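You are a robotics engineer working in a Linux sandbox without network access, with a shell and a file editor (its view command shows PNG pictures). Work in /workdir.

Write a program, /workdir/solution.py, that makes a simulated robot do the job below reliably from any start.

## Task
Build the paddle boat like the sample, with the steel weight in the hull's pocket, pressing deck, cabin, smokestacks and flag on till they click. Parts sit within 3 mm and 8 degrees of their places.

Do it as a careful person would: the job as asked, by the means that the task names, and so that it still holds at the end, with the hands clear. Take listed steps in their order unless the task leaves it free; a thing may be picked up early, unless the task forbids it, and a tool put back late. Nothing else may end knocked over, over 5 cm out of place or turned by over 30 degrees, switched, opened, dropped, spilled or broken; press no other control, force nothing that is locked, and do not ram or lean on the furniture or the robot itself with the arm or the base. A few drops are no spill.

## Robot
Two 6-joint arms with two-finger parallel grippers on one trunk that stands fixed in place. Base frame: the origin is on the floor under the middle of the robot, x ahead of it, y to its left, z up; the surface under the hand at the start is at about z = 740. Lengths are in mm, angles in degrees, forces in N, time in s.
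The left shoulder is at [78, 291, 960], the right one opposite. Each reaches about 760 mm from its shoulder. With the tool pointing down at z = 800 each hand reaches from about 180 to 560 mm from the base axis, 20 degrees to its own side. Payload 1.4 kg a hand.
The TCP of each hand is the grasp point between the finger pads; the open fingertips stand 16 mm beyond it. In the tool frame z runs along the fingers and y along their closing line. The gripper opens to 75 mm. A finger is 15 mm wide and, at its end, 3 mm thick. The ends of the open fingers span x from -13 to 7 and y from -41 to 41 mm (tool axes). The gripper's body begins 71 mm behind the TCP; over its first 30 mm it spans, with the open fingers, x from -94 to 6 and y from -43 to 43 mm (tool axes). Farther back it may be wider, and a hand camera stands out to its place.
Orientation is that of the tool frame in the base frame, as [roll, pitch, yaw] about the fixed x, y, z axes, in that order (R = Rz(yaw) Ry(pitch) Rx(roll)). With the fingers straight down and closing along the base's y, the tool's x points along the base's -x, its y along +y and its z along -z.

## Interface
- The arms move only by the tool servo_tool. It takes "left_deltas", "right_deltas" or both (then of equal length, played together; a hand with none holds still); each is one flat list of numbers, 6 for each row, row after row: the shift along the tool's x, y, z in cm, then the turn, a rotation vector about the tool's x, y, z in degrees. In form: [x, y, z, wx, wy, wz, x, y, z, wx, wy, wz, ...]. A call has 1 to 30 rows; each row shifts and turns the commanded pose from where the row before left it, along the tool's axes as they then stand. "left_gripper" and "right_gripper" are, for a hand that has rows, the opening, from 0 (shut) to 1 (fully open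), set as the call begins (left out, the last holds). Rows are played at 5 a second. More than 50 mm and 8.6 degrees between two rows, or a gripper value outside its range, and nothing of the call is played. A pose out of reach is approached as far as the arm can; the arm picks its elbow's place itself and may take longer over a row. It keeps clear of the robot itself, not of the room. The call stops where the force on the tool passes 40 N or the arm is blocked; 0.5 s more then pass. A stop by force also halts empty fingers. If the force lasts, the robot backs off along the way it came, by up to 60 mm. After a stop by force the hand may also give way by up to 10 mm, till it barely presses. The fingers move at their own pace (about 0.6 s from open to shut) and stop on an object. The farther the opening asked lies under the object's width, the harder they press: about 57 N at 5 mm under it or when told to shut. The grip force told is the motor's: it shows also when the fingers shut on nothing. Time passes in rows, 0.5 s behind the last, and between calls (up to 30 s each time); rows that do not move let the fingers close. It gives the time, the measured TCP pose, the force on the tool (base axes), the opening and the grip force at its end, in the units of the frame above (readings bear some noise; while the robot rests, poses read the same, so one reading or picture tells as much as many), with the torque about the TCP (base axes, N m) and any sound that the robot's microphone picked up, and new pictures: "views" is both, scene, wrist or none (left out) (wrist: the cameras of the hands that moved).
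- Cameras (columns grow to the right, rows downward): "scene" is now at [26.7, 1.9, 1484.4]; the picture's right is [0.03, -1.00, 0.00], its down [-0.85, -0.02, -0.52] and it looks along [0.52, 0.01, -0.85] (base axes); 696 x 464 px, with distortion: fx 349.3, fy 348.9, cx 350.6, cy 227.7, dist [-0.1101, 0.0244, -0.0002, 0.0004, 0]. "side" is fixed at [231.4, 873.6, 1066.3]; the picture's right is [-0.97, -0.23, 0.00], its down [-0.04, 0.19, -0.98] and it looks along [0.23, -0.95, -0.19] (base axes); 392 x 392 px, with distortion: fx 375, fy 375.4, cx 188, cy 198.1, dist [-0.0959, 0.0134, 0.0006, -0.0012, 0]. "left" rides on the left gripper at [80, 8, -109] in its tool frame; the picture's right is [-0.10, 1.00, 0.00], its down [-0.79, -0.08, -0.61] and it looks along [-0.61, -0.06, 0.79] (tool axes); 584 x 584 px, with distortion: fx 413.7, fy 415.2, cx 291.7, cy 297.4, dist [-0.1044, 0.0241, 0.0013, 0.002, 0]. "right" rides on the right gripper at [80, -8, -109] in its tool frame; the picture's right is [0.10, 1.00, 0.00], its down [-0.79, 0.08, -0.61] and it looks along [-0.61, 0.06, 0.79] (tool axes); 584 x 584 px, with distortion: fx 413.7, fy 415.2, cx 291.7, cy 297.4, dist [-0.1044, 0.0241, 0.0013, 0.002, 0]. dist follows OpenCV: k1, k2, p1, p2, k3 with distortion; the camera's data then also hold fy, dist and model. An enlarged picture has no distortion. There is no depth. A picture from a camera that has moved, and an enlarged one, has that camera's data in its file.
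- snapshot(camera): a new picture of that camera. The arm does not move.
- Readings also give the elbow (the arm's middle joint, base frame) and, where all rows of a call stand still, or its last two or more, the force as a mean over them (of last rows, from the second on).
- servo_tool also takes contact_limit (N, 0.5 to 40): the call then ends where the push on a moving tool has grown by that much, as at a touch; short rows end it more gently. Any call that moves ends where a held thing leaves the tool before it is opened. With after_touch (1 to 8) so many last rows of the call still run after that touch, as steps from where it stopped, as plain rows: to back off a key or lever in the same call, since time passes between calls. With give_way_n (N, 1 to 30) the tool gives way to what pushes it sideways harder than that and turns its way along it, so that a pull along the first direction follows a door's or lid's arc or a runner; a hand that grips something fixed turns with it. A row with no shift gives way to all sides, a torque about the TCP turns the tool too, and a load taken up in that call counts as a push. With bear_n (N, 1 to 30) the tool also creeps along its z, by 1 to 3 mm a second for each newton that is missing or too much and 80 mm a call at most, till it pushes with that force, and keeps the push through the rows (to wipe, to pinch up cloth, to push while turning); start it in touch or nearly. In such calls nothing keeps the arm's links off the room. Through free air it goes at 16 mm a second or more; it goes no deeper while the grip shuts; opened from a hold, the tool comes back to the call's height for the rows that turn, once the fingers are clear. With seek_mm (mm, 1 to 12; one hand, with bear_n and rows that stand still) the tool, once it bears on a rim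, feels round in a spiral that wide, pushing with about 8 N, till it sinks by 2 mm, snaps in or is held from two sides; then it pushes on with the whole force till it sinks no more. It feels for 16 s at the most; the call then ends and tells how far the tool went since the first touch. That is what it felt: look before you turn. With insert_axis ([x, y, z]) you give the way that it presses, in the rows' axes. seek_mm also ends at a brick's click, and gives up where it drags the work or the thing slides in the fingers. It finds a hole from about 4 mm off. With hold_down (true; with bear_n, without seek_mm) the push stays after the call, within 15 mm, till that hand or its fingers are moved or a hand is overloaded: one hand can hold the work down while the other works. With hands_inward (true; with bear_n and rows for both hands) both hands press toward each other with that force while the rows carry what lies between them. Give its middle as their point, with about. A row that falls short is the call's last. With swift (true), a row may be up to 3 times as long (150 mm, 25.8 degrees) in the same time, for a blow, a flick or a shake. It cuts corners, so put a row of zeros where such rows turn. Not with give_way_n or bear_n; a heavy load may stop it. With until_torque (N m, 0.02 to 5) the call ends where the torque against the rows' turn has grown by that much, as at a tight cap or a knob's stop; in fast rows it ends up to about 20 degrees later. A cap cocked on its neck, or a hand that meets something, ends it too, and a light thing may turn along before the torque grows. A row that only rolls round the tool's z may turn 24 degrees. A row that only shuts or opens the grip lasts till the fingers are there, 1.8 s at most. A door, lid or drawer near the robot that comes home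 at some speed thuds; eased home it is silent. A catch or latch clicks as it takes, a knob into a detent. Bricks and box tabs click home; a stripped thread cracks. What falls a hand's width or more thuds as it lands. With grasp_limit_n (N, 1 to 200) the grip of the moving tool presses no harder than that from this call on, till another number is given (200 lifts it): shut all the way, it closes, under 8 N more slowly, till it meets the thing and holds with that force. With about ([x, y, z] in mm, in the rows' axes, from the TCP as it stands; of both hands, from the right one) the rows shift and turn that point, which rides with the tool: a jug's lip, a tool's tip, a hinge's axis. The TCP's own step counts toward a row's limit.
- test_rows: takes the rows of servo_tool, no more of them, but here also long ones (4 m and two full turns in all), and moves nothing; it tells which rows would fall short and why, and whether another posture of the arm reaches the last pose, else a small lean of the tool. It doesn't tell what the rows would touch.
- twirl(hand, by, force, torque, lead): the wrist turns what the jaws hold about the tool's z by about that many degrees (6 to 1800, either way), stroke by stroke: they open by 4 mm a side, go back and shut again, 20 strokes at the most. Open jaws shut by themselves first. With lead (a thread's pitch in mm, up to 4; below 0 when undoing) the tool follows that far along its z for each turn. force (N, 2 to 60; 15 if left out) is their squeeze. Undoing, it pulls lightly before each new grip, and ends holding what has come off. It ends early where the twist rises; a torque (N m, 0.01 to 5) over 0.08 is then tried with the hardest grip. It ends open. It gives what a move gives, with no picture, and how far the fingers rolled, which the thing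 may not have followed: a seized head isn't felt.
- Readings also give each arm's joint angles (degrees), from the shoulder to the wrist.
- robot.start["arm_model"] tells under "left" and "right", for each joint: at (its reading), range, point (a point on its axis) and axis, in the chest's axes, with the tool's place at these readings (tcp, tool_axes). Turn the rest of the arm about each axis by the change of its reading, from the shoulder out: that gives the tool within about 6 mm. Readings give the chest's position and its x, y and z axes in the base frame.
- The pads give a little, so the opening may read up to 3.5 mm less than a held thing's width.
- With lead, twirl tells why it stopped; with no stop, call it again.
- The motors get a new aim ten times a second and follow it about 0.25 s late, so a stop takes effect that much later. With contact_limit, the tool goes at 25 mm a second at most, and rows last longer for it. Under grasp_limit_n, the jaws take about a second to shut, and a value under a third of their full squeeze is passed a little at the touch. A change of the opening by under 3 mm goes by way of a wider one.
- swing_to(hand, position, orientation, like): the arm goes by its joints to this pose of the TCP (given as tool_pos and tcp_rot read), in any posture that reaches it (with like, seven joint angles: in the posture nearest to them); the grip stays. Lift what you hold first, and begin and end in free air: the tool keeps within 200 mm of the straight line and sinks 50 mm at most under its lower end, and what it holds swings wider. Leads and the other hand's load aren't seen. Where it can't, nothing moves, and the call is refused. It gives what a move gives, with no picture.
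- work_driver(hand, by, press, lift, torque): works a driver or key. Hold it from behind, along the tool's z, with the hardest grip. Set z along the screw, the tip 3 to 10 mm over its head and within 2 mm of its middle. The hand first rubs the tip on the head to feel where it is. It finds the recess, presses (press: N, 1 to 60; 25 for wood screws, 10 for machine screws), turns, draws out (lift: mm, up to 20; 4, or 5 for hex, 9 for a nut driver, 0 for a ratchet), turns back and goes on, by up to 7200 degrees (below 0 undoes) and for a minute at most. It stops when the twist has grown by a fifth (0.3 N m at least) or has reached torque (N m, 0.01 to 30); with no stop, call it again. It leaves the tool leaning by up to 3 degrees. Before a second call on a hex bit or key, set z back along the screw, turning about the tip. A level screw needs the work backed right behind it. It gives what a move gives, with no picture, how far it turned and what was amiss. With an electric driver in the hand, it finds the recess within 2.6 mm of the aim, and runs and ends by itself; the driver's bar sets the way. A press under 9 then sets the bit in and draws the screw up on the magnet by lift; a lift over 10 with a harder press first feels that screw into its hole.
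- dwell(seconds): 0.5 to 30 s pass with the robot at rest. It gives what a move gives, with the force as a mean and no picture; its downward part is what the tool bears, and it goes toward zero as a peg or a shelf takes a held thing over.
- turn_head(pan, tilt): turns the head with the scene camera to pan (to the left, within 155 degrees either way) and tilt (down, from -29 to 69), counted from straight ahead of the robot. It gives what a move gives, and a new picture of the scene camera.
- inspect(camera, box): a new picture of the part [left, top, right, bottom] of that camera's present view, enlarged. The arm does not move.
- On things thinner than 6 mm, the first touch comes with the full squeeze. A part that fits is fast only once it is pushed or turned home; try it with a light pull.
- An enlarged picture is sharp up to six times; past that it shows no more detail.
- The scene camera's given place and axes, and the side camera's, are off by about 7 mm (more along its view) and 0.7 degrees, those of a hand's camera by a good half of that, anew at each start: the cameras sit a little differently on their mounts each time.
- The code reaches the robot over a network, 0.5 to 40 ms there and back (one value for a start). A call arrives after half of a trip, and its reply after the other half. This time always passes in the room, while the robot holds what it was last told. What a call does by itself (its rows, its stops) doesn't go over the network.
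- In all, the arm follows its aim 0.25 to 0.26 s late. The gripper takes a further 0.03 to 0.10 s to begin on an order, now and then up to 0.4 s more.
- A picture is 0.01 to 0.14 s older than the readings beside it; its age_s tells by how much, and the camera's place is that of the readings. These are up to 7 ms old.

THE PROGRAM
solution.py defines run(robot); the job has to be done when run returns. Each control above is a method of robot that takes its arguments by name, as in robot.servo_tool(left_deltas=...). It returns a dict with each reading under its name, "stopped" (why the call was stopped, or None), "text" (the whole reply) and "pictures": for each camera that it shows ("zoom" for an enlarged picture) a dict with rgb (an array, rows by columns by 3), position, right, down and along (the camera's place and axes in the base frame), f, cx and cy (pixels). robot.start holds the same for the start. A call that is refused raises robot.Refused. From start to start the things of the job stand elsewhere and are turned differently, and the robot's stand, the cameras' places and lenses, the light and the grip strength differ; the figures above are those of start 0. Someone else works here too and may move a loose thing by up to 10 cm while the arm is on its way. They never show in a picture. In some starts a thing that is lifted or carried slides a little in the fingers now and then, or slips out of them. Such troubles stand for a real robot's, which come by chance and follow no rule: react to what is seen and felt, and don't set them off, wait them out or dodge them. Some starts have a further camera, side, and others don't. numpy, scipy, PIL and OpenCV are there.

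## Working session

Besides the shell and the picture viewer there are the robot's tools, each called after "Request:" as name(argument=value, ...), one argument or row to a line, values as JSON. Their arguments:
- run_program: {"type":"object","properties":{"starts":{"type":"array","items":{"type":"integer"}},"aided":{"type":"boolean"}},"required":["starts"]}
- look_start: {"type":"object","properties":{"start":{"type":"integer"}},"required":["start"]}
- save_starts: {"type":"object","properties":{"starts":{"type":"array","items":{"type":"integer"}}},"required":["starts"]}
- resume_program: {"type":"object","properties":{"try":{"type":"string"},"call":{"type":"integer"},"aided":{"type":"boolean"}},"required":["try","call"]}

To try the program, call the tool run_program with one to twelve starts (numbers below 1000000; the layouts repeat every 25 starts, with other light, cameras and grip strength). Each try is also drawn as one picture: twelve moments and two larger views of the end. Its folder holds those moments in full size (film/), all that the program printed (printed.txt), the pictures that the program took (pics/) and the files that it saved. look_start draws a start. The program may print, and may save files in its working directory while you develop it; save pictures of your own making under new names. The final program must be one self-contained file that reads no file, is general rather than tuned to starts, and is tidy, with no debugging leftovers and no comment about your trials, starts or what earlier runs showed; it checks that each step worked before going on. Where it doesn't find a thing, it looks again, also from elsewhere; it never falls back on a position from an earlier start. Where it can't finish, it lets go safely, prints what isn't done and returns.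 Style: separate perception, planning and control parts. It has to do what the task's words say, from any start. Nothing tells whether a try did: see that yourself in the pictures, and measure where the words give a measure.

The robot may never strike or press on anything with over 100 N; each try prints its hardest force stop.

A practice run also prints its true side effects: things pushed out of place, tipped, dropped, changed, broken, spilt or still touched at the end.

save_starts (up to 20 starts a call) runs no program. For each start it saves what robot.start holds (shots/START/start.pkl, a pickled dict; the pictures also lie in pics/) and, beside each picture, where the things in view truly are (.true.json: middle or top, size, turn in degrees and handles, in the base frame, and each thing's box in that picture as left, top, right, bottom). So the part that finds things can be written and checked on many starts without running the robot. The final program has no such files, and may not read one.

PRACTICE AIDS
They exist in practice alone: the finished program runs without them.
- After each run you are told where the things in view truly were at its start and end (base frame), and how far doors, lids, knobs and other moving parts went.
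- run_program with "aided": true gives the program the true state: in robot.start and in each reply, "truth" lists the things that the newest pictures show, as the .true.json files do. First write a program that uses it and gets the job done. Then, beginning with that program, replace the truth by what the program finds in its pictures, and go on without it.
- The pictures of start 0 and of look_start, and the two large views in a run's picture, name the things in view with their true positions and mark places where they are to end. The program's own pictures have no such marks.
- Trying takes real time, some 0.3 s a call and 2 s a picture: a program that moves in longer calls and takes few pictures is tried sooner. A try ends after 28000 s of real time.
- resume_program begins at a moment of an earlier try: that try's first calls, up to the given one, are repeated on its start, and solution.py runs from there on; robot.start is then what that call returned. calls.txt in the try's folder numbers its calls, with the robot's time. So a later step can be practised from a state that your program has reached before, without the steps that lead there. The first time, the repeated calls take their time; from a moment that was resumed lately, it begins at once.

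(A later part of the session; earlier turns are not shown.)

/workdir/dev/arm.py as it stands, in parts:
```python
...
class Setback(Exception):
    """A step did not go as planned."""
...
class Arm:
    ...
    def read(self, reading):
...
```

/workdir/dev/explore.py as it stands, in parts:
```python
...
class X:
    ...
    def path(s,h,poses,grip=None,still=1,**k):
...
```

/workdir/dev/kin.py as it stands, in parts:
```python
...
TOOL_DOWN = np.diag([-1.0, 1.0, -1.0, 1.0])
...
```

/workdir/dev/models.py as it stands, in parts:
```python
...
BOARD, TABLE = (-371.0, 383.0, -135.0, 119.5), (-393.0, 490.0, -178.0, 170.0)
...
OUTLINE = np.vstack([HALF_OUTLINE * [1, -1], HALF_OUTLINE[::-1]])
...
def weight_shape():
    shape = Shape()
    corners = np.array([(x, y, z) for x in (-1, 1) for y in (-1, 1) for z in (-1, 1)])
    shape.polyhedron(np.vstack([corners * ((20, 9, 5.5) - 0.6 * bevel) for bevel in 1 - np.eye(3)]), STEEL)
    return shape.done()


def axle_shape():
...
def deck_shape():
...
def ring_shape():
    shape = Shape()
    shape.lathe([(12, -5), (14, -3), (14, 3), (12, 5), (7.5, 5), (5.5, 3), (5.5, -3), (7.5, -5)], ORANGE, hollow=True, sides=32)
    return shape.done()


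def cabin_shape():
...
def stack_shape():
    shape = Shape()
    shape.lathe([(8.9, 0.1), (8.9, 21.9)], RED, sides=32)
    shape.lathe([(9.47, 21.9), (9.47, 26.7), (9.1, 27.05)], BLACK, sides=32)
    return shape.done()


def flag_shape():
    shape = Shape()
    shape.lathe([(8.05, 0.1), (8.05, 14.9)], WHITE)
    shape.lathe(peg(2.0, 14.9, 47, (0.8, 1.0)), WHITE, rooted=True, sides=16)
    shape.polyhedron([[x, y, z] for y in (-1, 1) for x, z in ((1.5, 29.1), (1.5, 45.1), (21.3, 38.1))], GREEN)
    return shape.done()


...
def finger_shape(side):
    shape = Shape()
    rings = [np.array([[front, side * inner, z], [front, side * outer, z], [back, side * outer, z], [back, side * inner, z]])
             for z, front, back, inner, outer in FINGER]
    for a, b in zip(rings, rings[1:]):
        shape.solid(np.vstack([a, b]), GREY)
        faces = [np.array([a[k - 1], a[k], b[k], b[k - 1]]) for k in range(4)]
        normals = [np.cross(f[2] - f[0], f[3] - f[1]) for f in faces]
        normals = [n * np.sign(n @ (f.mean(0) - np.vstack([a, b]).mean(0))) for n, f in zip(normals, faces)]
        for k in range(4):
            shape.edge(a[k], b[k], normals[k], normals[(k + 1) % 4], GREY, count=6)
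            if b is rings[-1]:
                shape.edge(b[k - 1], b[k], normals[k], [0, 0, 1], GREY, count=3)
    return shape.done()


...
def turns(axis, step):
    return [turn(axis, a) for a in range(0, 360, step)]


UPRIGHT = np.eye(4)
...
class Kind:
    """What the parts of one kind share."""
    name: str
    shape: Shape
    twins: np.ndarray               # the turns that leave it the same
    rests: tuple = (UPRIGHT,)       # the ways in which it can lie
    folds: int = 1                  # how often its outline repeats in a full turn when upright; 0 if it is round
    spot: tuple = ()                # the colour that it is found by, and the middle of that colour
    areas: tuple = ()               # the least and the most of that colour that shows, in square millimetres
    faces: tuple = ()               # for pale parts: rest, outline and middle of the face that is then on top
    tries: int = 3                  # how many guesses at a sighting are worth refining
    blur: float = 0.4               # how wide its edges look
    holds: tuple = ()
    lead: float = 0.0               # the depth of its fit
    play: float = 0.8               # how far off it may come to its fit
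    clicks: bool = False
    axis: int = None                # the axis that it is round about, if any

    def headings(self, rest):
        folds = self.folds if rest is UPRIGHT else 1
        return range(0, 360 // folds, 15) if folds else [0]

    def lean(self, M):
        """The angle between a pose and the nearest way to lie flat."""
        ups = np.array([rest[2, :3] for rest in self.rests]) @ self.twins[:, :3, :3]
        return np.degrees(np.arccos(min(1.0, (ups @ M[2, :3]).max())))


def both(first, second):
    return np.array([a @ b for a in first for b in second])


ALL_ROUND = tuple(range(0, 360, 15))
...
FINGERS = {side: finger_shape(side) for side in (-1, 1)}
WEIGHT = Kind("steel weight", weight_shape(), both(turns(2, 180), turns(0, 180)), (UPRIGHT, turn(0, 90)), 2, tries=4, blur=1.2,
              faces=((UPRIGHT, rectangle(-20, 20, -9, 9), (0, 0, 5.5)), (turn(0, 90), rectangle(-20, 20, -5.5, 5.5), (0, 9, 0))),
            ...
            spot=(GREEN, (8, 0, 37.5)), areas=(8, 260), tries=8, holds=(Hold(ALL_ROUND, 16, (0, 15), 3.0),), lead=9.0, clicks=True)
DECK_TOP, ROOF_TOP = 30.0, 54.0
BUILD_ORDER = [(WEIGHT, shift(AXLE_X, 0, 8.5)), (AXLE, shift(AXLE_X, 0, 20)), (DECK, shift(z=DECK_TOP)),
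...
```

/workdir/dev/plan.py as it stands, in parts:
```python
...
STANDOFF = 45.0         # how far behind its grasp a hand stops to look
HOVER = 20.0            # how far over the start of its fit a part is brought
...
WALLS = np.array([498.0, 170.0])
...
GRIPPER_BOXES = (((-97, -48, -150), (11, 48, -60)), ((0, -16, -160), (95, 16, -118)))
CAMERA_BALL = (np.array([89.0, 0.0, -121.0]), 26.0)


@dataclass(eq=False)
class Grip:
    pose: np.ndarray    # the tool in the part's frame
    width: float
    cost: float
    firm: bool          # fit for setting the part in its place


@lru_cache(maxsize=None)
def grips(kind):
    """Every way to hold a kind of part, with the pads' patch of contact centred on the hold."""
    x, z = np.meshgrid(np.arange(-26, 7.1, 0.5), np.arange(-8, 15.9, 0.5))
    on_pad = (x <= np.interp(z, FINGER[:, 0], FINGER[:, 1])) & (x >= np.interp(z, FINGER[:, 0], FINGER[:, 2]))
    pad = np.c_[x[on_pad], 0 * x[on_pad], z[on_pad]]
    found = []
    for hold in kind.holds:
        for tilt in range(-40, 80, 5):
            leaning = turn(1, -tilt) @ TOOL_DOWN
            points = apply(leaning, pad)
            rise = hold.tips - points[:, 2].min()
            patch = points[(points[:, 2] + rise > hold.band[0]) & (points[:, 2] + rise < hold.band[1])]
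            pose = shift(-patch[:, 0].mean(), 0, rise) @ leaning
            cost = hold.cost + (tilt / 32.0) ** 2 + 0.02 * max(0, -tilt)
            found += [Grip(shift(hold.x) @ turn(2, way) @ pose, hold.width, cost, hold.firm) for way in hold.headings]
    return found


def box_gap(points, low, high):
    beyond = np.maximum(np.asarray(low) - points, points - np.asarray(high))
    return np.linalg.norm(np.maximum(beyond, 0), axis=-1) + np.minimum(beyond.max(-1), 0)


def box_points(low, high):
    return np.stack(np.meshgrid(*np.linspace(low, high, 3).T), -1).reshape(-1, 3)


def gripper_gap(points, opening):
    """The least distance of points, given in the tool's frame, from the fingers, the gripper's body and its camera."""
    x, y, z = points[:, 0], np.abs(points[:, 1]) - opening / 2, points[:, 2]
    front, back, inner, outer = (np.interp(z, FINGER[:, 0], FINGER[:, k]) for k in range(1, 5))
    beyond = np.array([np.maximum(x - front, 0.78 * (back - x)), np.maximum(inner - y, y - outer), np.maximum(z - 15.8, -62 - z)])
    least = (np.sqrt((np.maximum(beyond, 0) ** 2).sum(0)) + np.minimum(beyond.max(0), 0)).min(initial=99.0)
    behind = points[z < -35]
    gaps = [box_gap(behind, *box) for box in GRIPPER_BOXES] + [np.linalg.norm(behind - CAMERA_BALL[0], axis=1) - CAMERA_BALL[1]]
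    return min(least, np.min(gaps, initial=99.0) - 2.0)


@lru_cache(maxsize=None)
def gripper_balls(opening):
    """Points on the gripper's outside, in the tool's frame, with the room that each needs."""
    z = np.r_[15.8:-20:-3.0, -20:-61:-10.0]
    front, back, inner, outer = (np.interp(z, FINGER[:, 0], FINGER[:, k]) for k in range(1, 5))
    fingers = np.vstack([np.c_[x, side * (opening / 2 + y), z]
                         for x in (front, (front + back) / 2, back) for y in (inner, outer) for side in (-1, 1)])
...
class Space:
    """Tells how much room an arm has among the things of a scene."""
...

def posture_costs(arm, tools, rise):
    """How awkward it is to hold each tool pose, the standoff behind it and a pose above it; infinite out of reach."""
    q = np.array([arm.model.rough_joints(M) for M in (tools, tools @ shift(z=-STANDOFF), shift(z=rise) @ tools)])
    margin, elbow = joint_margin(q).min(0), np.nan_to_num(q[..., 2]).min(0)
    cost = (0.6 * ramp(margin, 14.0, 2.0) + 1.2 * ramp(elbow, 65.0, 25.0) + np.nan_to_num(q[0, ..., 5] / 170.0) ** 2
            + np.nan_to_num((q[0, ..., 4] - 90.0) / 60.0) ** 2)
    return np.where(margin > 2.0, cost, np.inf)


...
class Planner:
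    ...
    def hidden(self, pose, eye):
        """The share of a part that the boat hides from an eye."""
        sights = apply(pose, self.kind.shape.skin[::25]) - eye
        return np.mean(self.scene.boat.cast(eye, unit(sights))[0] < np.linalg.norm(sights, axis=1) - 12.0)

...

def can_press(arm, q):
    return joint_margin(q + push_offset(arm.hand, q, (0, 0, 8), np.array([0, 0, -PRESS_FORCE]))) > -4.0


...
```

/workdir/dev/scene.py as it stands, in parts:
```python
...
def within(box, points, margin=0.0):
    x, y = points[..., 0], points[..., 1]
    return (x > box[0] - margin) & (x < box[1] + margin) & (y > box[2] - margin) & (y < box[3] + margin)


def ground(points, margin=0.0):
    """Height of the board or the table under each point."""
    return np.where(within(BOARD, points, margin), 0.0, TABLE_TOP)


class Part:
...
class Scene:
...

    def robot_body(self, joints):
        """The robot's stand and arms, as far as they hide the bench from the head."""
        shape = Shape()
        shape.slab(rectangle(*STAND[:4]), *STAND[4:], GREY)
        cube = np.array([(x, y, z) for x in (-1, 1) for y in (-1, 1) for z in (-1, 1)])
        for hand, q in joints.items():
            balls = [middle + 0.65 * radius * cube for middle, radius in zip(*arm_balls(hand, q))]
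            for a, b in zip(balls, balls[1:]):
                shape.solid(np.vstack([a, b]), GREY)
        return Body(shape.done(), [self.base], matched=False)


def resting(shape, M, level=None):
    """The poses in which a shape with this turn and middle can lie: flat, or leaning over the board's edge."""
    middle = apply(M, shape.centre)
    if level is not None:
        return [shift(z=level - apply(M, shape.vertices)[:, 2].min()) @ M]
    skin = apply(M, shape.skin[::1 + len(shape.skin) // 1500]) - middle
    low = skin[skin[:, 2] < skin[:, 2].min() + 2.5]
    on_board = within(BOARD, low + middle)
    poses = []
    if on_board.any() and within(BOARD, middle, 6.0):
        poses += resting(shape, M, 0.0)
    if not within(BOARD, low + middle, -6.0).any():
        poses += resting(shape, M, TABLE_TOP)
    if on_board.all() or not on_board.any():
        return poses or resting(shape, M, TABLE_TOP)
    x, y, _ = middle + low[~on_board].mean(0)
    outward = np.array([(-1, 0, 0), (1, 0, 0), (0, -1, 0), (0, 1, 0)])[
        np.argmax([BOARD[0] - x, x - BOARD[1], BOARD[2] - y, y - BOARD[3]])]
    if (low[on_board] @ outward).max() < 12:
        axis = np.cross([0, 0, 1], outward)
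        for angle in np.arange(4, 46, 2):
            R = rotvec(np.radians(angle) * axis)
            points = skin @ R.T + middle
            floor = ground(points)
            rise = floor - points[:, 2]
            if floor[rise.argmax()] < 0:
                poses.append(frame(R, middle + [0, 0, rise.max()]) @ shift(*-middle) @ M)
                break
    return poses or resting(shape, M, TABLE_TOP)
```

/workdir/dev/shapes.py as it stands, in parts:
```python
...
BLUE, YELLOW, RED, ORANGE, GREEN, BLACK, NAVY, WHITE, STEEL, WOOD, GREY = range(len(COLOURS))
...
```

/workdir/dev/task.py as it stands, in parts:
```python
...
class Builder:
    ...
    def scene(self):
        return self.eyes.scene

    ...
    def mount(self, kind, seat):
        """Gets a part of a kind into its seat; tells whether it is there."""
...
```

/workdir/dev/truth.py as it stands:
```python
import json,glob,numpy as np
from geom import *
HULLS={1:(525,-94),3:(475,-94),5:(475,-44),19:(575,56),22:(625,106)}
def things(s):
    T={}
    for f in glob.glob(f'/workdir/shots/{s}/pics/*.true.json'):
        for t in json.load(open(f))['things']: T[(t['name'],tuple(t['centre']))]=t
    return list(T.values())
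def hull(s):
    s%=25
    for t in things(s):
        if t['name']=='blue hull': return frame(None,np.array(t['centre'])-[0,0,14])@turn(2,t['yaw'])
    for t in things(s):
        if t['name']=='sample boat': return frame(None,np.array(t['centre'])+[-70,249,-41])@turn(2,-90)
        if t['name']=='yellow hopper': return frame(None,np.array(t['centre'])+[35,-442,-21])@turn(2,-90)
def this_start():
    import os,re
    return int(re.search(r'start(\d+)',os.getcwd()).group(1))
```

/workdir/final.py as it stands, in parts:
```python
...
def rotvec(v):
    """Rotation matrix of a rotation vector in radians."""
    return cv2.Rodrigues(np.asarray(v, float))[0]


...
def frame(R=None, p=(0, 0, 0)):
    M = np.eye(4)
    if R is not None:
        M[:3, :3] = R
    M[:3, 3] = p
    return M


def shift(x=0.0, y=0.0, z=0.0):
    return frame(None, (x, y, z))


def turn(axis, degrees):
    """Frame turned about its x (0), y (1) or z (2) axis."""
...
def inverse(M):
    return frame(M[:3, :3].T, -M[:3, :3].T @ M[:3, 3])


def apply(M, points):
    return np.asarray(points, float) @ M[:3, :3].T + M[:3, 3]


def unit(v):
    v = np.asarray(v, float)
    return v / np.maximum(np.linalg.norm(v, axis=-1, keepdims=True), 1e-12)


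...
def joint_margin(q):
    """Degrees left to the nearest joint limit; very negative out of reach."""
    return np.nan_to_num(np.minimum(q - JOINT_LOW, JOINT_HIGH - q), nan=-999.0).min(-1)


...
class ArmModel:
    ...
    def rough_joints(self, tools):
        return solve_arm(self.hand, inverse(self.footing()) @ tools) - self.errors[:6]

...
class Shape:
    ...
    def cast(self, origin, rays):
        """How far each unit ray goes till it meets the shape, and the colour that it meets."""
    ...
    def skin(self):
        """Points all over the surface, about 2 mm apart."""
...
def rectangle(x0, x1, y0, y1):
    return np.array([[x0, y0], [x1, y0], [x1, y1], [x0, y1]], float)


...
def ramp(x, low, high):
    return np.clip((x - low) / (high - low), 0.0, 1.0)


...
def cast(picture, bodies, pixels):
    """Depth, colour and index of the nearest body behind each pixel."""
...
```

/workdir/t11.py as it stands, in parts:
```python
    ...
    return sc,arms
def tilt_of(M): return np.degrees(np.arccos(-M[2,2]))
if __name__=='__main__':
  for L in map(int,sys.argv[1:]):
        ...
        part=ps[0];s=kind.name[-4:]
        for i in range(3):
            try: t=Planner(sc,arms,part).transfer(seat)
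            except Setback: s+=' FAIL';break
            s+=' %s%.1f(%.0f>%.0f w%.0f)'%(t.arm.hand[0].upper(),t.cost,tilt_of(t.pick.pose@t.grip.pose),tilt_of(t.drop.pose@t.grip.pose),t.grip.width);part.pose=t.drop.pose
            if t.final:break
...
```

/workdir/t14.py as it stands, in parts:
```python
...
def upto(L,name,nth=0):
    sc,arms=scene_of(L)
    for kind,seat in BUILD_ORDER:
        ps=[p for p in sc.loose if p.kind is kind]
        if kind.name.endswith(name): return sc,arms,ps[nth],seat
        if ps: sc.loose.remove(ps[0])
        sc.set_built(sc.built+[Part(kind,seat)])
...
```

```bash
cd /workdir; cp -r dev /tmp/dev_bak1; python - <<'E'
import re
s=open('dev/models.py').read()
a=s.index('@dataclass\nclass Hold');b=s.index('@dataclass(eq=False)\nclass Kind')
s=s[:a]+'''@dataclass(eq=False)
class Hold:
    """A place on a part for the two pads, described with the part turned as it lies."""
    headings: tuple     # of the closing line, from y
    width: float
    band: tuple         # the heights between which the pads touch
    tips: float         # the height that the fingertips reach down to
    at: tuple = (0, 0)
    cost: float = 0.0
    firm: bool = True   # false where the hold only serves to move the part to a better place
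    rest: np.ndarray = None


'''+s[b:]
s=s.replace('''    holds: tuple = ()
''','''    holds: tuple = ()
    skews: tuple = (0,)             # how far it may be left to the shutting pads to turn it
    lean_limit: float = 0.0         # how far it may lean when let go, and still fall into its rest
''')
a=s.index('WEIGHT = Kind(');b=s.index('DECK_TOP, ROOF_TOP')
s=s[:a]+'''ON_EDGE, ON_END, LYING_DOWN = turn(0, 90), turn(1, 85), turn(1, 88.7)
FALLEN_FLAG = tuple(turn(1, 90) @ turn(2, a) for a in (-70, 70, 180))
WEIGHT = Kind("steel weight", weight_shape(), both(turns(2, 180), turns(0, 180)), (UPRIGHT, ON_EDGE), 2, tries=4, blur=1.2,
              faces=((UPRIGHT, rectangle(-20, 20, -9, 9), (0, 0, 5.5)), (ON_EDGE, rectangle(-20, 20, -5.5, 5.5), (0, 9, 0))),
              holds=(Hold((0,), 18, (-5.5, 5.5), -2.5),
                     Hold((90,), 40, (-5.5, 5.5), 0.7, cost=0.5),
                     Hold((90,), 40, (-5.5, 5.5), -3.0, cost=0.3),
                     Hold((90,), 40, (-9, 9), 0.0, cost=0.5, firm=False, rest=ON_EDGE),
                     Hold((0,), 11, (-9, 9), 0.0, cost=0.5, firm=False, rest=ON_EDGE)),
              skews=(0, -15, 15, -30, 30), lean_limit=40.0, lead=4.0, play=0.5)
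AXLE = Kind("paddle wheel axle", axle_shape(), both(turns(2, 180), turns(1, 10)), spot=(RED, (0, 39, 0)), areas=(250, 1500),
            tries=2, holds=(Hold((90,), 6, (-1, 1), -3.8),), lead=25.6, play=1.6, axis=1)
DECK = Kind("deck", deck_shape(), UPRIGHT[None], faces=((UPRIGHT, OUTLINE, (0, 0, 0)),),
            holds=(Hold((0, 180), 28, (0, 11), 2.6, (-7, 0)),
                   Hold((90, 270), 44, (0, 11), 2.6, (-7, 0)),
                   Hold(ALL_ROUND, 8, (0, 16), 3.0, (-59, 0), 2.5, False),
                   Hold(ALL_ROUND, 6, (0, 7), 1.8, (45, 0), 3.5, False)),
            lean_limit=30.0, lead=4.0, clicks=True)
RING = Kind("life ring", ring_shape(), both(turns(0, 180), turns(2, 15)), folds=0, spot=(ORANGE, (0, 0, 0)), areas=(150, 1100),
            holds=(Hold((0,), 28, (-3, 3), -2.4), Hold((0,), 28, (-3, 3), -0.5, cost=0.8)),
            lean_limit=30.0, lead=18.0, play=1.4, axis=2)
CABIN = Kind("cabin", cabin_shape(), np.array(turns(2, 180)), (UPRIGHT, turn(0, 85), ON_END), 2,
             spot=(YELLOW, (0, 0, 14)), areas=(500, 4000),
             holds=(Hold((0,), 40, (21, 24), 11.0),
                    Hold((90,), 56, (21, 24), 13.0, cost=0.3),
                    Hold(ALL_ROUND, 8, (24, 30), 26.0, (15, 0), 2.5, False),
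                    Hold((90, 270), 56, (-18, 18), 0.0, (0, -20), 1.0, False, turn(0, 85)),
                    Hold((0, 180), 40, (-26, 26), 8.0, (20, 0), 1.0, False, ON_END)),
             lean_limit=25.0, lead=12.0, clicks=True)
STACK = Kind("smokestack", stack_shape(), np.array(turns(2, 15)), (UPRIGHT, LYING_DOWN), 0, spot=(RED, (0, 0, 10)), areas=(25, 600),
             holds=(Hold((0,), 19, (0, 27), 9.0),
                    Hold((0,), 19, (0, 27), 16.0, cost=0.4),
                    Hold((0, 180), 19, (-2, 2), -4.5, (20, 0), 1.0, False, LYING_DOWN),
                    Hold((90, 270), 27, (-8, 8), 0.0, (13.5, 0), 1.5, False, LYING_DOWN)),
             lean_limit=15.0, lead=8.5, clicks=True, axis=2)
FLAG = Kind("flag", flag_shape(), UPRIGHT[None], (UPRIGHT,) + FALLEN_FLAG, spot=(GREEN, (8, 0, 37.5)), areas=(8, 260), tries=8,
            holds=(Hold(ALL_ROUND, 16, (0, 15), 3.0),
                   Hold(ALL_ROUND, 16, (0, 15), 7.5, cost=0.8),
                   *(Hold((0, 180), 4, (-1, 1), -4.0, (23, 0), 1.0, False, rest) for rest in FALLEN_FLAG)),
            lean_limit=15.0, lead=9.0, clicks=True)
'''+s[b:]
open('dev/models.py','w').write(s)

s=open('dev/plan.py').read()
a=s.index('    found = []\n    for hold in kind.holds');b=s.index('def box_gap')
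s=s[:a]+'''    found = []
    for hold in kind.holds:
        place = inverse(UPRIGHT if hold.rest is None else hold.rest) @ shift(*hold.at)
        for tilt in range(-40, 80, 5):
            leaning = turn(1, -tilt) @ TOOL_DOWN
            points = apply(leaning, pad)
            rise = hold.tips - points[:, 2].min()
            patch = points[(points[:, 2] + rise > hold.band[0]) & (points[:, 2] + rise < hold.band[1])]
            pose = shift(-patch[:, 0].mean(), 0, rise) @ leaning
            found += [Grip(place @ turn(2, way) @ pose, hold.width, hold.cost, hold.firm) for way in hold.headings]
    return found


def tilt_of(tools):
    """How far tools lean about their closing lines: positive with the camera's side down."""
    return np.degrees(np.arctan2(-tools[..., 2, 0], -tools[..., 2, 2]))


@lru_cache(maxsize=None)
def landings(kind, rest_index):
    """How a part is held, relative to a rest, when it is let go there, and how far it then leans; by grip and twin.

    Where the hand would have to lie too flat, the part leans in its stead and falls into the rest."""
    rest, shape = kind.rests[rest_index], kind.shape
    floor = apply(rest, shape.vertices)[:, 2].min()
    poses, leans = [], []
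    for grip in grips(kind):
        for twin in kind.twins:
            tool, held = rest @ twin @ grip.pose, rest @ twin
            lean = np.clip(tilt_of(tool) - np.clip(tilt_of(tool), -20.0, 35.0), -kind.lean_limit, kind.lean_limit)
            if lean:
                held = frame(rotvec(np.radians(lean) * tool[:3, 1])) @ held
                held[2, 3] = floor - (shape.vertices @ held[2, :3]).min()
            poses.append(inverse(rest) @ held)
            leans.append(abs(lean))
    return np.reshape(poses, (-1, len(kind.twins), 4, 4)), np.reshape(leans, (-1, len(kind.twins)))


'''+s[b:]
a=s.index('def posture_costs');b=s.index('def can_press')
s=s[:a]+'''def hand_costs(arm, tools, rise):
    """How awkward it is to hold each tool pose, the standoff behind it and a pose above it; infinite where it can't be."""
    marks = tools[..., None, :3, 3] + np.einsum("...ij,kj->...ki", tools[..., :3, :3], HAND_MARKS[:, :3])
    room = np.minimum(marks[..., 2] - ground(marks), WALLS[1] - marks[..., 1]) - HAND_MARKS[:, 3]
    free = (room.min(-1) > 0) & (tools[..., 2, 2] < -0.5)
    costs, tools = np.full(free.shape, np.inf), tools[free]
    q = np.array([arm.model.rough_joints(M) for M in (tools, tools @ shift(z=-STANDOFF), shift(z=rise) @ tools)])
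    margin, elbow = joint_margin(q).min(0), q[..., 2].min(0)
    cost = (0.6 * ramp(margin, 14.0, 2.0) + 1.2 * ramp(elbow, 65.0, 25.0) + (q[0, :, 5] / 170.0) ** 2
            + ((q[0, :, 4] - 90.0) / 60.0) ** 2 + (np.degrees(np.arccos(-np.maximum(tools[:, 2, 2], -1))) / 60.0) ** 2)
    costs[free] = np.where(margin > 2.0, cost, np.inf)
    return costs


@dataclass(eq=False)
class Site:
    """Where a transfer can begin or end."""
    pose: np.ndarray        # of the part at rest
    held: np.ndarray        # its poses in the hand there, by grip and variant, relative to that
    costs: np.ndarray       # of these
    seated: bool = False


@dataclass(eq=False)
class Stop:
    """One end of a transfer."""
    cost: float
    pose: np.ndarray = None     # of the part in the hand, turned so that the grip applies
    opening: float = 0.0        # that has room there
    rest: np.ndarray = None     # the part's pose without the hand


@dataclass(eq=False)
class Transfer:
    cost: float
    arm: "Arm"
    grip: Grip
    pick: Stop
    drop: Stop
    final: bool


class Planner:
    """Chooses the hand and the grip for one part, with stops on the board between grips where one won't do."""

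    def __init__(self, scene, arms, part, failed=()):
        self.scene, self.arms, self.part, self.kind = scene, arms, part, part.kind
        self.space = Space(scene, arms, without=part)
        self.grips = grips(self.kind)
        self.grip_poses = np.array([grip.pose for grip in self.grips])
        self.grip_costs = np.array([[grip.cost for grip in self.grips]] * len(arms))
        for transfer in failed:
            alike = np.einsum("gij,ij->g", self.grip_poses[:, :3, :3], transfer.grip.pose[:3, :3]) > 2.9
            self.grip_costs[arms.index(transfer.arm), alike] += 0.4
        self.stops = {}

    def lying(self, pose):
        skews = np.array(self.kind.skews)
        held = both(self.kind.twins, [turn(2, skew) for skew in skews])
        return Site(pose, held[None], np.tile(np.abs(skews) / 6.0, len(self.kind.twins))[None])

    def landing(self, pose, rest_index):
        held, leans = landings(self.kind, rest_index)
        return Site(pose, held, leans / 20.0)

    def seat(self, pose):
        tilts = tilt_of(self.grip_poses)
        costs = np.where([grip.firm for grip in self.grips], (tilts / 32.0) ** 2 + 0.02 * np.maximum(0, -tilts), np.inf)
        return Site(pose, self.kind.twins[None], costs[:, None], seated=True)

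    def rough_costs(self, site, wanted=True):
        """By arm, grip and variant, without a look at the things around; only for the arms' grips that are wanted."""
        size = (len(self.grips), site.held.shape[1])
        costs = np.full((len(self.arms), *size), np.inf)
        for arm, own, rows in zip(self.arms, costs, np.broadcast_to(wanted, costs.shape[:2])):
            tools = site.pose @ np.broadcast_to(site.held, (*size, 4, 4))[rows] @ self.grip_poses[rows, None]
            own[rows] = hand_costs(arm, tools, HOVER + self.kind.lead if site.seated else 30.0)
        return costs + site.costs

    def stop(self, site, hand, row, costs):
        """The best variant for an arm's grip at a site, with the room around the hand taken into account."""
        if (site, hand, row) not in self.stops:
            best = Stop(np.inf)
            for k in np.argsort(costs)[:14]:
                if costs[k] < best.cost:
                    pose = site.pose @ site.held[row % len(site.held), k]
                    rest = site.pose @ self.kind.twins[k * len(self.kind.twins) // len(costs)]
                    cost, opening = self.rate(self.arms[hand], self.grips[row], pose, rest, site.seated)
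                    best = min(best, Stop(cost + costs[k], pose, opening, rest), key=lambda stop: stop.cost)
            self.stops[site, hand, row] = best
        return self.stops[site, hand, row]

    def rate(self, arm, grip, pose, rest, seated):
        """The cost of the narrowness around a grip, and the best opening to come or leave with."""
        tool, part = pose @ grip.pose, Part(self.kind, rest)
        q = arm.model.rough_joints(tool)
        best = (np.inf, 0.0)
        if seated and self.kind.clicks and not can_press(arm, q):
            return best
        shut = min(self.space.room(arm, q, M, grip.width) for M in (tool, shift(z=12.0) @ tool))
        for spare in (24.0, 16.0, 10.0, 7.0) if shut > 1.2 else ():
            opening = min(75.0, grip.width + spare)
            cost = ramp(opening - grip.width, 20.0, 6.0) * (0.55 if seated else 1.35)
            if cost >= best[0]:
                break
            rooms = [shut]
            for back in (0.0, 8.0, 20.0, STANDOFF):
                if min(rooms) > 1.2:
                    away = tool @ shift(z=-back)
                    rooms.append(self.space.room(arm, arm.model.rough_joints(away), away, opening, part))
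            if min(rooms) > 1.2:
                cost += 2.0 * ramp(min(rooms), 2.4, 1.2) + 1.5 * ramp(min(rooms[2:]), 5.0, 2.0) + ramp(rooms[-1], 14.0, 2.0)
                best = min(best, (cost, opening))
        if best[0] == np.inf:
            return best
        eye = tool @ shift(z=0.0 if seated else -STANDOFF) @ arm.model.mount[:, 3]
        return best[0] + 2.0 * self.scene.hidden(part, eye[:3]), best[1]

    def true_costs(self, site):
        """By arm and grip."""
        costs = self.rough_costs(site)
        return np.array([[self.stop(site, hand, row, own).cost for row, own in enumerate(rows)] for hand, rows in enumerate(costs)])

    def between(self, start, end, limit=np.inf):
        """The cheapest single transfer from one site to another, if one costs less than the limit."""
        picks, drops = self.rough_costs(start), self.rough_costs(end)
        least, best = self.grip_costs + picks.min(2) + drops.min(2), None
        for hand, row in sorted(np.argwhere(least < limit).tolist(), key=lambda index: least[tuple(index)]):
            if least[hand, row] >= limit:
                break
            pick = self.stop(start, hand, row, picks[hand, row])
            if self.grip_costs[hand, row] + pick.cost + drops[hand, row].min() < limit:
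                drop = self.stop(end, hand, row, drops[hand, row])
                if self.grip_costs[hand, row] + pick.cost + drop.cost < limit:
                    limit = self.grip_costs[hand, row] + pick.cost + drop.cost
                    best = Transfer(limit, self.arms[hand], self.grips[row], pick, drop, end.seated)
        return best

    def open_sites(self, rest_indices):
        """Where the part can be set down, on open stretches of the board."""
        shape, sites = self.kind.shape, []
        for x in np.arange(-240.0, 230.0, 52.0):
            for y in (-95.0, -55.0, 0.0, 45.0):
                near = self.space.cloud[np.linalg.norm(self.space.cloud[:, :2] - [x, y], axis=1) < shape.radius + 30] * [1, 1, 0]
                for index in rest_indices:
                    lying = apply(self.kind.rests[index], shape.vertices - shape.centre)
                    low, high = lying.min(0), lying.max(0)
                    for yaw in self.kind.headings(self.kind.rests[index])[::2]:
                        place = shift(x, y, -low[2]) @ turn(2, yaw)
                        if (within(BOARD, apply(place, lying), -8.0).all()
                                and box_gap(apply(inverse(place), near), low, high).min(initial=99.0) > 22):
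                            sites.append(self.landing(place @ self.kind.rests[index] @ shift(*-shape.centre), index))
        return sites

    def transfer(self, seat):
        """The next transfer of the part on its way to a seat."""
        start, end = self.lying(self.part.pose), self.seat(seat)
        best = self.between(start, end)
        limit = np.inf if best is None else best.cost - REGRASP_COST
        if limit < 1.5:
            return best
        picks, onward = (self.grip_costs + self.true_costs(site) for site in (start, end))
        sites = self.open_sites([0])
        ways = np.array([sum(np.linalg.norm((site.pose - pose)[:2, 3]) for pose in (start.pose, seat)) / 1500.0 for site in sites])
        rests = ways + self.least_through(onward, [self.lying(site.pose) for site in sites])
        options = zip(rests + self.least_through(picks, sites), ways, sites)
        for least, way, site in sorted(options, key=lambda option: option[0])[:30]:
            second = least < limit and self.between(self.lying(site.pose), end, limit - way)
            first = second and self.between(start, site, limit - way - second.cost)
            if first:
                best, limit = first, first.cost + second.cost + way - 0.3
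        return best or self.fetch(start, picks, sites, rests)

    def least_through(self, costs, sites):
        """For each site, the least sum of a grip's cost elsewhere and its rough cost there."""
        return np.array([(costs + self.rough_costs(site, costs < np.inf).min(2)).min() for site in sites])

    def fetch(self, start, picks, uprights, rests):
        """A transfer that only lays the part where it can be stood up next."""
        onward = np.full(picks.shape, np.inf)
        for k in np.argsort(rests)[:60]:
            onward = np.minimum(onward, self.grip_costs + self.rough_costs(uprights[k]).min(2) + rests[k])
        sites = self.open_sites(range(1, len(self.kind.rests)))
        costs = self.least_through(picks, sites) + self.least_through(onward, [self.lying(site.pose) for site in sites])
        for k in np.argsort(costs)[:30]:
            first = costs[k] < np.inf and self.between(start, sites[k])
            if first:
                return first
        raise Setback(f"no grip reaches the {self.kind.name}")

    def set_aside(self, transfer):
        """A stop nearby where the part in the hand can be put down again."""
        hand, row = self.arms.index(transfer.arm), self.grips.index(transfer.grip)
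        wanted = np.arange(len(self.grips)) == row
        options = [(np.linalg.norm((site.pose - transfer.arm.tool)[:3, 3]) / 300.0, self.rough_costs(site, wanted)[hand, row], site)
                   for site in self.open_sites([0])]
        for _, costs, site in sorted(options, key=lambda option: option[0] + option[1].min())[:20]:
            stop = self.stop(site, hand, row, costs)
            if stop.cost < np.inf:
                return stop
        return transfer.pick


'''+s[b:]
s=s.replace('''CAMERA_BALL = (np.array([89.0, 0.0, -121.0]), 26.0)
''','''CAMERA_BALL = (np.array([89.0, 0.0, -121.0]), 26.0)
HAND_MARKS = np.array([(*CAMERA_BALL[0], CAMERA_BALL[1]), (-93, 0, -60, 0), (-25, 0, -8, 0), (0, 0, 15.8, 0)])
REGRASP_COST = 2.0
''')
open('dev/plan.py','w').write(s)

s=open('dev/scene.py').read()
s=s.replace('''    def robot_body(''','''    def hidden(self, part, eye):
        """The share of a part that the boat hides from an eye."""
        sights = apply(part.pose, part.kind.shape.skin[::25]) - eye
        return np.mean(self.boat.cast(eye, unit(sights))[0] < np.linalg.norm(sights, axis=1) - 12.0)

    def robot_body(''')
s=s.replace("if on_board.any() and within(BOARD, middle, 6.0):","if within(BOARD, middle + low.mean(0), 4.0):")
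open('dev/scene.py','w').write(s)
s=open('t11.py').read()
s=s.replace('def tilt_of(M): return np.degrees(np.arccos(-M[2,2]))\n','').replace('part.pose=t.drop.pose','part.pose=t.drop.rest').replace('range(3)','range(4)')
open('t11.py','w').write(s)
E
python - <<'E'
import sys;sys.path.insert(0,'/workdir/dev')
from plan import *
for k in (WEIGHT,STACK,FLAG,DECK,CABIN,RING,AXLE):
    t=time.time();P,L=landings(k,0);G=np.array([g.pose for g in grips(k)])
    print(k.name,P.shape,'%.1fs'%(time.time()-t),tilt_of(G[:24*len(k.holds[0].headings):len(k.holds[0].headings)*4]),tilt_of(P[:,0]@G)[:24*len(k.holds[0].headings):len(k.holds[0].headings)*4])
E
```

```text
steel weight (120, 4, 4, 4) 0.0s [-40. -20.  -0.  20.  40.  60.] [-20. -20.  -0.  20.  35.  35.]
smokestack (144, 24, 4, 4) 0.1s [-40. -20.  -0.  20.  40.  60.] [-25. -20.  -0.  20.  35.  45.]
flag (1296, 1, 4, 4) 0.0s [-40. -20.  -0.  20.  40.  60.] [-25. -20.  -0.  20.  35.  45.]
deck (1248, 1, 4, 4) 0.0s [-40. -20.  -0.  20.  40.  60.] [-20. -20.  -0.  20.  35.  35.]
cabin (720, 2, 4, 4) 0.0s [-40. -20.  -0.  20.  40.  60.] [-20. -20.  -0.  20.  35.  35.]
life ring (48, 48, 4, 4) 0.1s [-40. -20.  -0.  20.  40.  60.] [-20. -20.  -0.  20.  35.  35.]
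paddle wheel axle (24, 72, 4, 4) 0.0s [-40. -20.  -0.  20.  40.  60.] [-40. -20.  -0.  20.  40.  60.]
```

```bash
cd /workdir; (python t11.py 0 1 2 3 4 5 6 7 8 9 10 11 12 > /tmp/p1.txt 2>&1 &) ; python t11.py 13 14 15 16 17 18 19 20 21 22 23 24 > /tmp/p2.txt 2>&1; sleep 25; cat /tmp/p1.txt /tmp/p2.txt | sed 's/ w[0-9]*//g' | cut -c1-260
```

```text
0 6s ight L0.7(5>5) | axle L1.6(10>10) | deck L3.1(40>40) | ring L2.2(10>10) | abin L1.0(10>10) | tack L0.3(10>10) | tack R1.2(25>25) | flag R1.3(-5>-5)
1 8s ight R1.9(-5>15) | axle R3.1(20>20) | deck L3.8(40>40) | ring R2.7(25>25) | abin L5.0(50>35) R1.5(20>20) | tack R0.8(20>20) | tack R0.8(20>20) | flag R0.7(-0>-0)
2 9s ight R10.1(43>35) R0.5(-0>-0) | axle R2.7(-1>10) | deck R2.0(20>20) | ring R2.2(-0>-0) | abin R3.4(35>35) | tack R0.1(-0>-0) | tack R0.1(5>5) | flag R1.1(25>25)
3 6s ight R0.7(5>5) | axle R2.7(15>15) | deck R4.7(38>35) R1.6(5>5) | ring R2.6(10>10) | abin R3.1(30>30) | tack R0.3(10>10) | tack R0.8(20>20) | flag R0.3(-0>-0)
4 15s ight L3.4(25>25) | axle L3.1(25>25) | deck L1.9(40>35) L5.0(-20>-20) | ring L4.9(40>40) | abin L2.6(25>25) | tack L3.3(40>40) | tack R3.3(40>40) | flag R3.9(35>35)
5 12s ight R1.2(15>15) | axle L2.5(20>20) | deck L0.6(25>25) L2.1(20>20) | ring L2.4(20>20) | abin L3.0(35>35) | tack R0.6(15>15) | tack R0.4(15>15) | flag R0.5(15>15)
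6 6s ight L0.6(5>5) | axle L1.6(5>5) | deck L1.6(25>25) | ring R2.4(20>20) | abin L2.0(25>25) | tack L0.2(5>5) | tack L1.0(25>25) | flag R0.6(15>15)
7 7s ight R2.2(-5>-5) | axle R3.3(15>15) | deck L3.8(40>40) | ring R2.6(25>25) | abin R2.1(25>25) | tack R0.8(20>20) | tack R0.8(20>20) | flag R0.8(-5>-5)
8 9s ight L1.6(15>15) | axle L2.1(20>20) | deck L1.2(20>20) | ring L3.5(30>30) | abin L2.0(25>25) | tack L1.0(25>25) | tack R2.1(30>30) | flag R1.8(25>25)
9 5s ight R3.0(50>35) L1.0(15>15) | axle L1.9(15>15) | deck L2.4(35>35) | ring R2.9(25>25) | abin L1.5(15>15) | tack L0.5(15>15) | tack L0.8(20>20) | flag R0.8(5>5)
10 17s ight L4.2(35>35) | axle L1.8(10>10) | deck L0.6(10>10) | ring R3.5(35>35) | abin L5.0(50>35) L1.1(15>15) | tack L0.2(10>10) | tack L0.8(15>15) | flag R4.8(30>30)
11 12s ight R2.9(39>25) | axle R4.2(18>30) | deck L0.6(25>25) L4.4(35>35) | ring L3.0(30>30) | abin L3.0(30>30) | tack R1.1(25>25) | tack R1.1(20>20) | flag R1.5(5>5)
12 4s ight L3.1(-1>-20) | axle L3.0(25>25) | deck L3.0(46>40) L2.1(30>30) | ring L3.0(25>25) | abin L2.6(25>25) | tack R3.5(40>40) | tack L2.5(30>30) | flag R3.4(35>35)
13 8s ight R1.6(15>15) | axle R2.6(0>-0) | deck R3.4(25>25) R1.2(10>10) | ring R2.2(10>10) | abin R0.5(-0>-0) | tack R0.1(5>5) | tack R0.1(-0>-0) | flag R0.7(15>15)
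14 7s ight L1.6(15>15) | axle L4.8(34>45) | deck L2.0(25>25) | ring L2.4(20>20) | abin L1.6(20>20) | tack L0.7(20>20) | tack L1.2(25>25) | flag R1.8(25>25)
15 8s ight R3.6(45>35) R0.7(-0>-0) | axle R1.5(-0>-0) | deck R3.2(50>35) R0.9(15>15) | ring R2.2(10>10) | abin R6.0(55>35) R0.4(-0>-0) | tack R0.1(5>5) | tack R0.1(-0>-0) | flag R0.5(-0>-0)
16 16s ight R3.8(-0>50) R3.8(30>30) | axle R3.7(30>30) | deck L4.5(45>45) | ring L3.6(35>35) | abin L4.9(40>40) | tack R2.0(30>30) | tack R2.1(30>30) | flag R2.3(30>30)
17 31s ight L5.2(40>40) | axle L4.7(40>40) | deck L4.3(45>45) | ring R6.2(50>50) | abin L0.7(5>-5) L4.6(45>45) | tack R3.8(45>45) | tack R4.1(45>45) | flag R0.6(20>20) R5.0(40>40)
18 17s ight L3.0(-15>35) L1.3(15>15) | axle L2.1(20>10) | deck L2.7(47>35) L0.9(10>10) | ring L3.2(25>25) | abin L1.6(25>25) | tack L0.5(15>15) | tack R0.8(20>20) | flag R0.1(10>10) R0.6(-0>-0)
19 19s ight L3.3(25>25) | axle L3.1(25>25) | deck L1.4(30>30) L4.9(-20>-20) | ring R5.5(45>45) | abin L2.8(25>25) | tack R1.5(-0>-0) R3.1(-20>54) L1.5(30>30) | tack L4.0(40>40) | flag R4.3(45>45)
20 5s ight L3.0(25>25) | axle L2.7(20>20) | deck L1.7(25>25) | ring R2.6(25>25) | abin L1.9(20>20) | tack R0.6(15>15) | tack R0.4(15>15) | flag R1.3(15>15)
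21 21s ight L5.5(40>40) | axle R3.6(30>30) | deck L6.1(40>40) | ring R3.9(35>35) | abin L4.3(40>40) | tack R2.0(30>30) | tack R2.1(30>30) | flag R3.5(-20>-20)
22 21s ight L4.5(35>35) | axle L4.0(35>35) | deck L4.2(45>35) L3.0(35>35) | ring L5.1(45>45) | abin L5.7(55>35) L3.9(35>35) | tack L2.7(40>40) | tack R5.2(50>50) | flag R0.4(25>25) R5.0(45>45)
23 17s ight L0.8(5>5) | axle L2.0(15>15) | deck L4.1(35>35) L0.9(10>10) | ring L2.2(10>10) | abin L3.3(43>35) L0.9(15>15) | tack L0.2(10>10) | tack L0.6(15>15) | flag R2.2(-20>-20) L0.9(15>15)
24 7s ight L3.0(35>35) | axle L2.1(20>20) | deck L6.5(40>35) L1.5(20>20) | ring L3.1(-16>25) | abin L2.9(35>35) | tack R2.3(35>35) | tack L1.2(20>20) | flag R2.2(25>25)
```

```bash
cd /workdir; cat > t16.py <<'E'
from t14 import *
rng=np.random.default_rng(int(sys.argv[1]))
for name,kind in (('stack',STACK),('flag',FLAG),('cabin',CABIN),('weight',WEIGHT)):
  out=[];t0=time.time()
  for i in range(int(sys.argv[2])):
    L=rng.integers(25)
    try: sc,arms,part,seat=upto(L,name)
    except IndexError: continue
    while True:
        rest=kind.rests[rng.integers(1,len(kind.rests))];x,y=rng.uniform(-220,220),rng.uniform(-120,100)
        M=shift(x,y)@turn(2,rng.uniform(0,360))@rest@shift(*-kind.shape.centre);M=resting(kind.shape,M)[0]
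        c=Space(sc,arms,part).cloud
        if np.linalg.norm(c[:,:2]-[x,y],axis=1).min()>kind.shape.radius+6: break
    part.pose=M;s='L%d(%.0f,%.0f)'%(L,x,y)
    for j in range(5):
        try: t=Planner(sc,arms,part).transfer(seat)
        except Setback: s+=' FAIL';break
        s+=' %s%.0f'%(t.arm.hand[0].upper(),t.cost);part.pose=t.drop.rest
        if t.final:break
    out.append(s)
  print(name,'%.0fs'%(time.time()-t0),' | '.join(out),flush=True)
E
(timeout 550 python t16.py 1 8 > /tmp/p1.txt 2>&1 &); timeout 550 python t16.py 2 8; sleep 20; cat /tmp/p1.txt
```

```text
stack 33s L20(-89,59) L2 R3 R1 | L6(-196,-60) L3 L0 | L7(-154,-25) L3 R1 | L14(-174,-76) L3 L1 | L13(154,22) R1 R3 R0 | L16(-27,76) FAIL | L1(10,-72) R5 R1 | L20(-203,34) L1 R3 R1
flag 435s L6(147,-35) R3 R1 | L19(117,-30) R2 R1 R1 R1 R1 | L24(-140,13) L1 L1 L1 L1 L1 | L2(147,-98) R2 R1 R1 R1 R1 | L13(204,-70) R3 R1 | L24(-202,-55) L1 L5 L2 | L6(-214,-55) L3 R1 | L15(-171,-107) R3 R0
cabin 21s L8(-80,-109) L3 L2 | L24(10,-119) L5 | L24(-128,4) L5 | L17(-139,-20) L6 L5 | L24(50,-101) L6 L2 | L24(143,0) L5 | L11(-135,1) R7 R2 | L12(-219,80) FAIL
weight 22s L11(87,-101) R3 R2 | L5(172,-67) R3 R1 | L23(105,94) L8 L1 | L9(66,89) R3 L1 | L4(104,74) R3 L3 | L12(-134,-106) L3 L3 | L10(180,-61) R3 L1 | L24(-116,-103) L3 L2
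stack 31s L11(198,-88) R3 R1 | L12(112,-2) R2 L4 L2 | L11(-43,-75) R1 L3 R1 | L19(110,-58) L6 L2 | L2(-98,-85) R3 R0 | L24(7,-95) L3 L1 | L11(50,82) R2 R3 R1 | L19(62,68) R3 R3 L2
flag 443s L20(150,-8) R1 R1 R1 R1 R1 | L24(-155,60) L3 R2 | L18(-136,57) L1 R3 R1 | L11(-99,-118) L1 L1 L1 L1 L1 | L11(148,-58) R1 R1 R1 R1 R1 | L17(-209,28) FAIL | L14(118,-73) R3 R2 | L7(143,-84) R1 R1 R1 R1 R1
cabin 35s L18(84,-81) R3 L1 | L12(218,-66) R1 L5 | L7(121,54) R6 R1 | L17(11,-87) R3 L5 | L19(103,-79) R5 L3 | L23(-46,87) L2 L2 L1 | L0(-3,94) R6 L1 | L12(-86,100) FAIL
```

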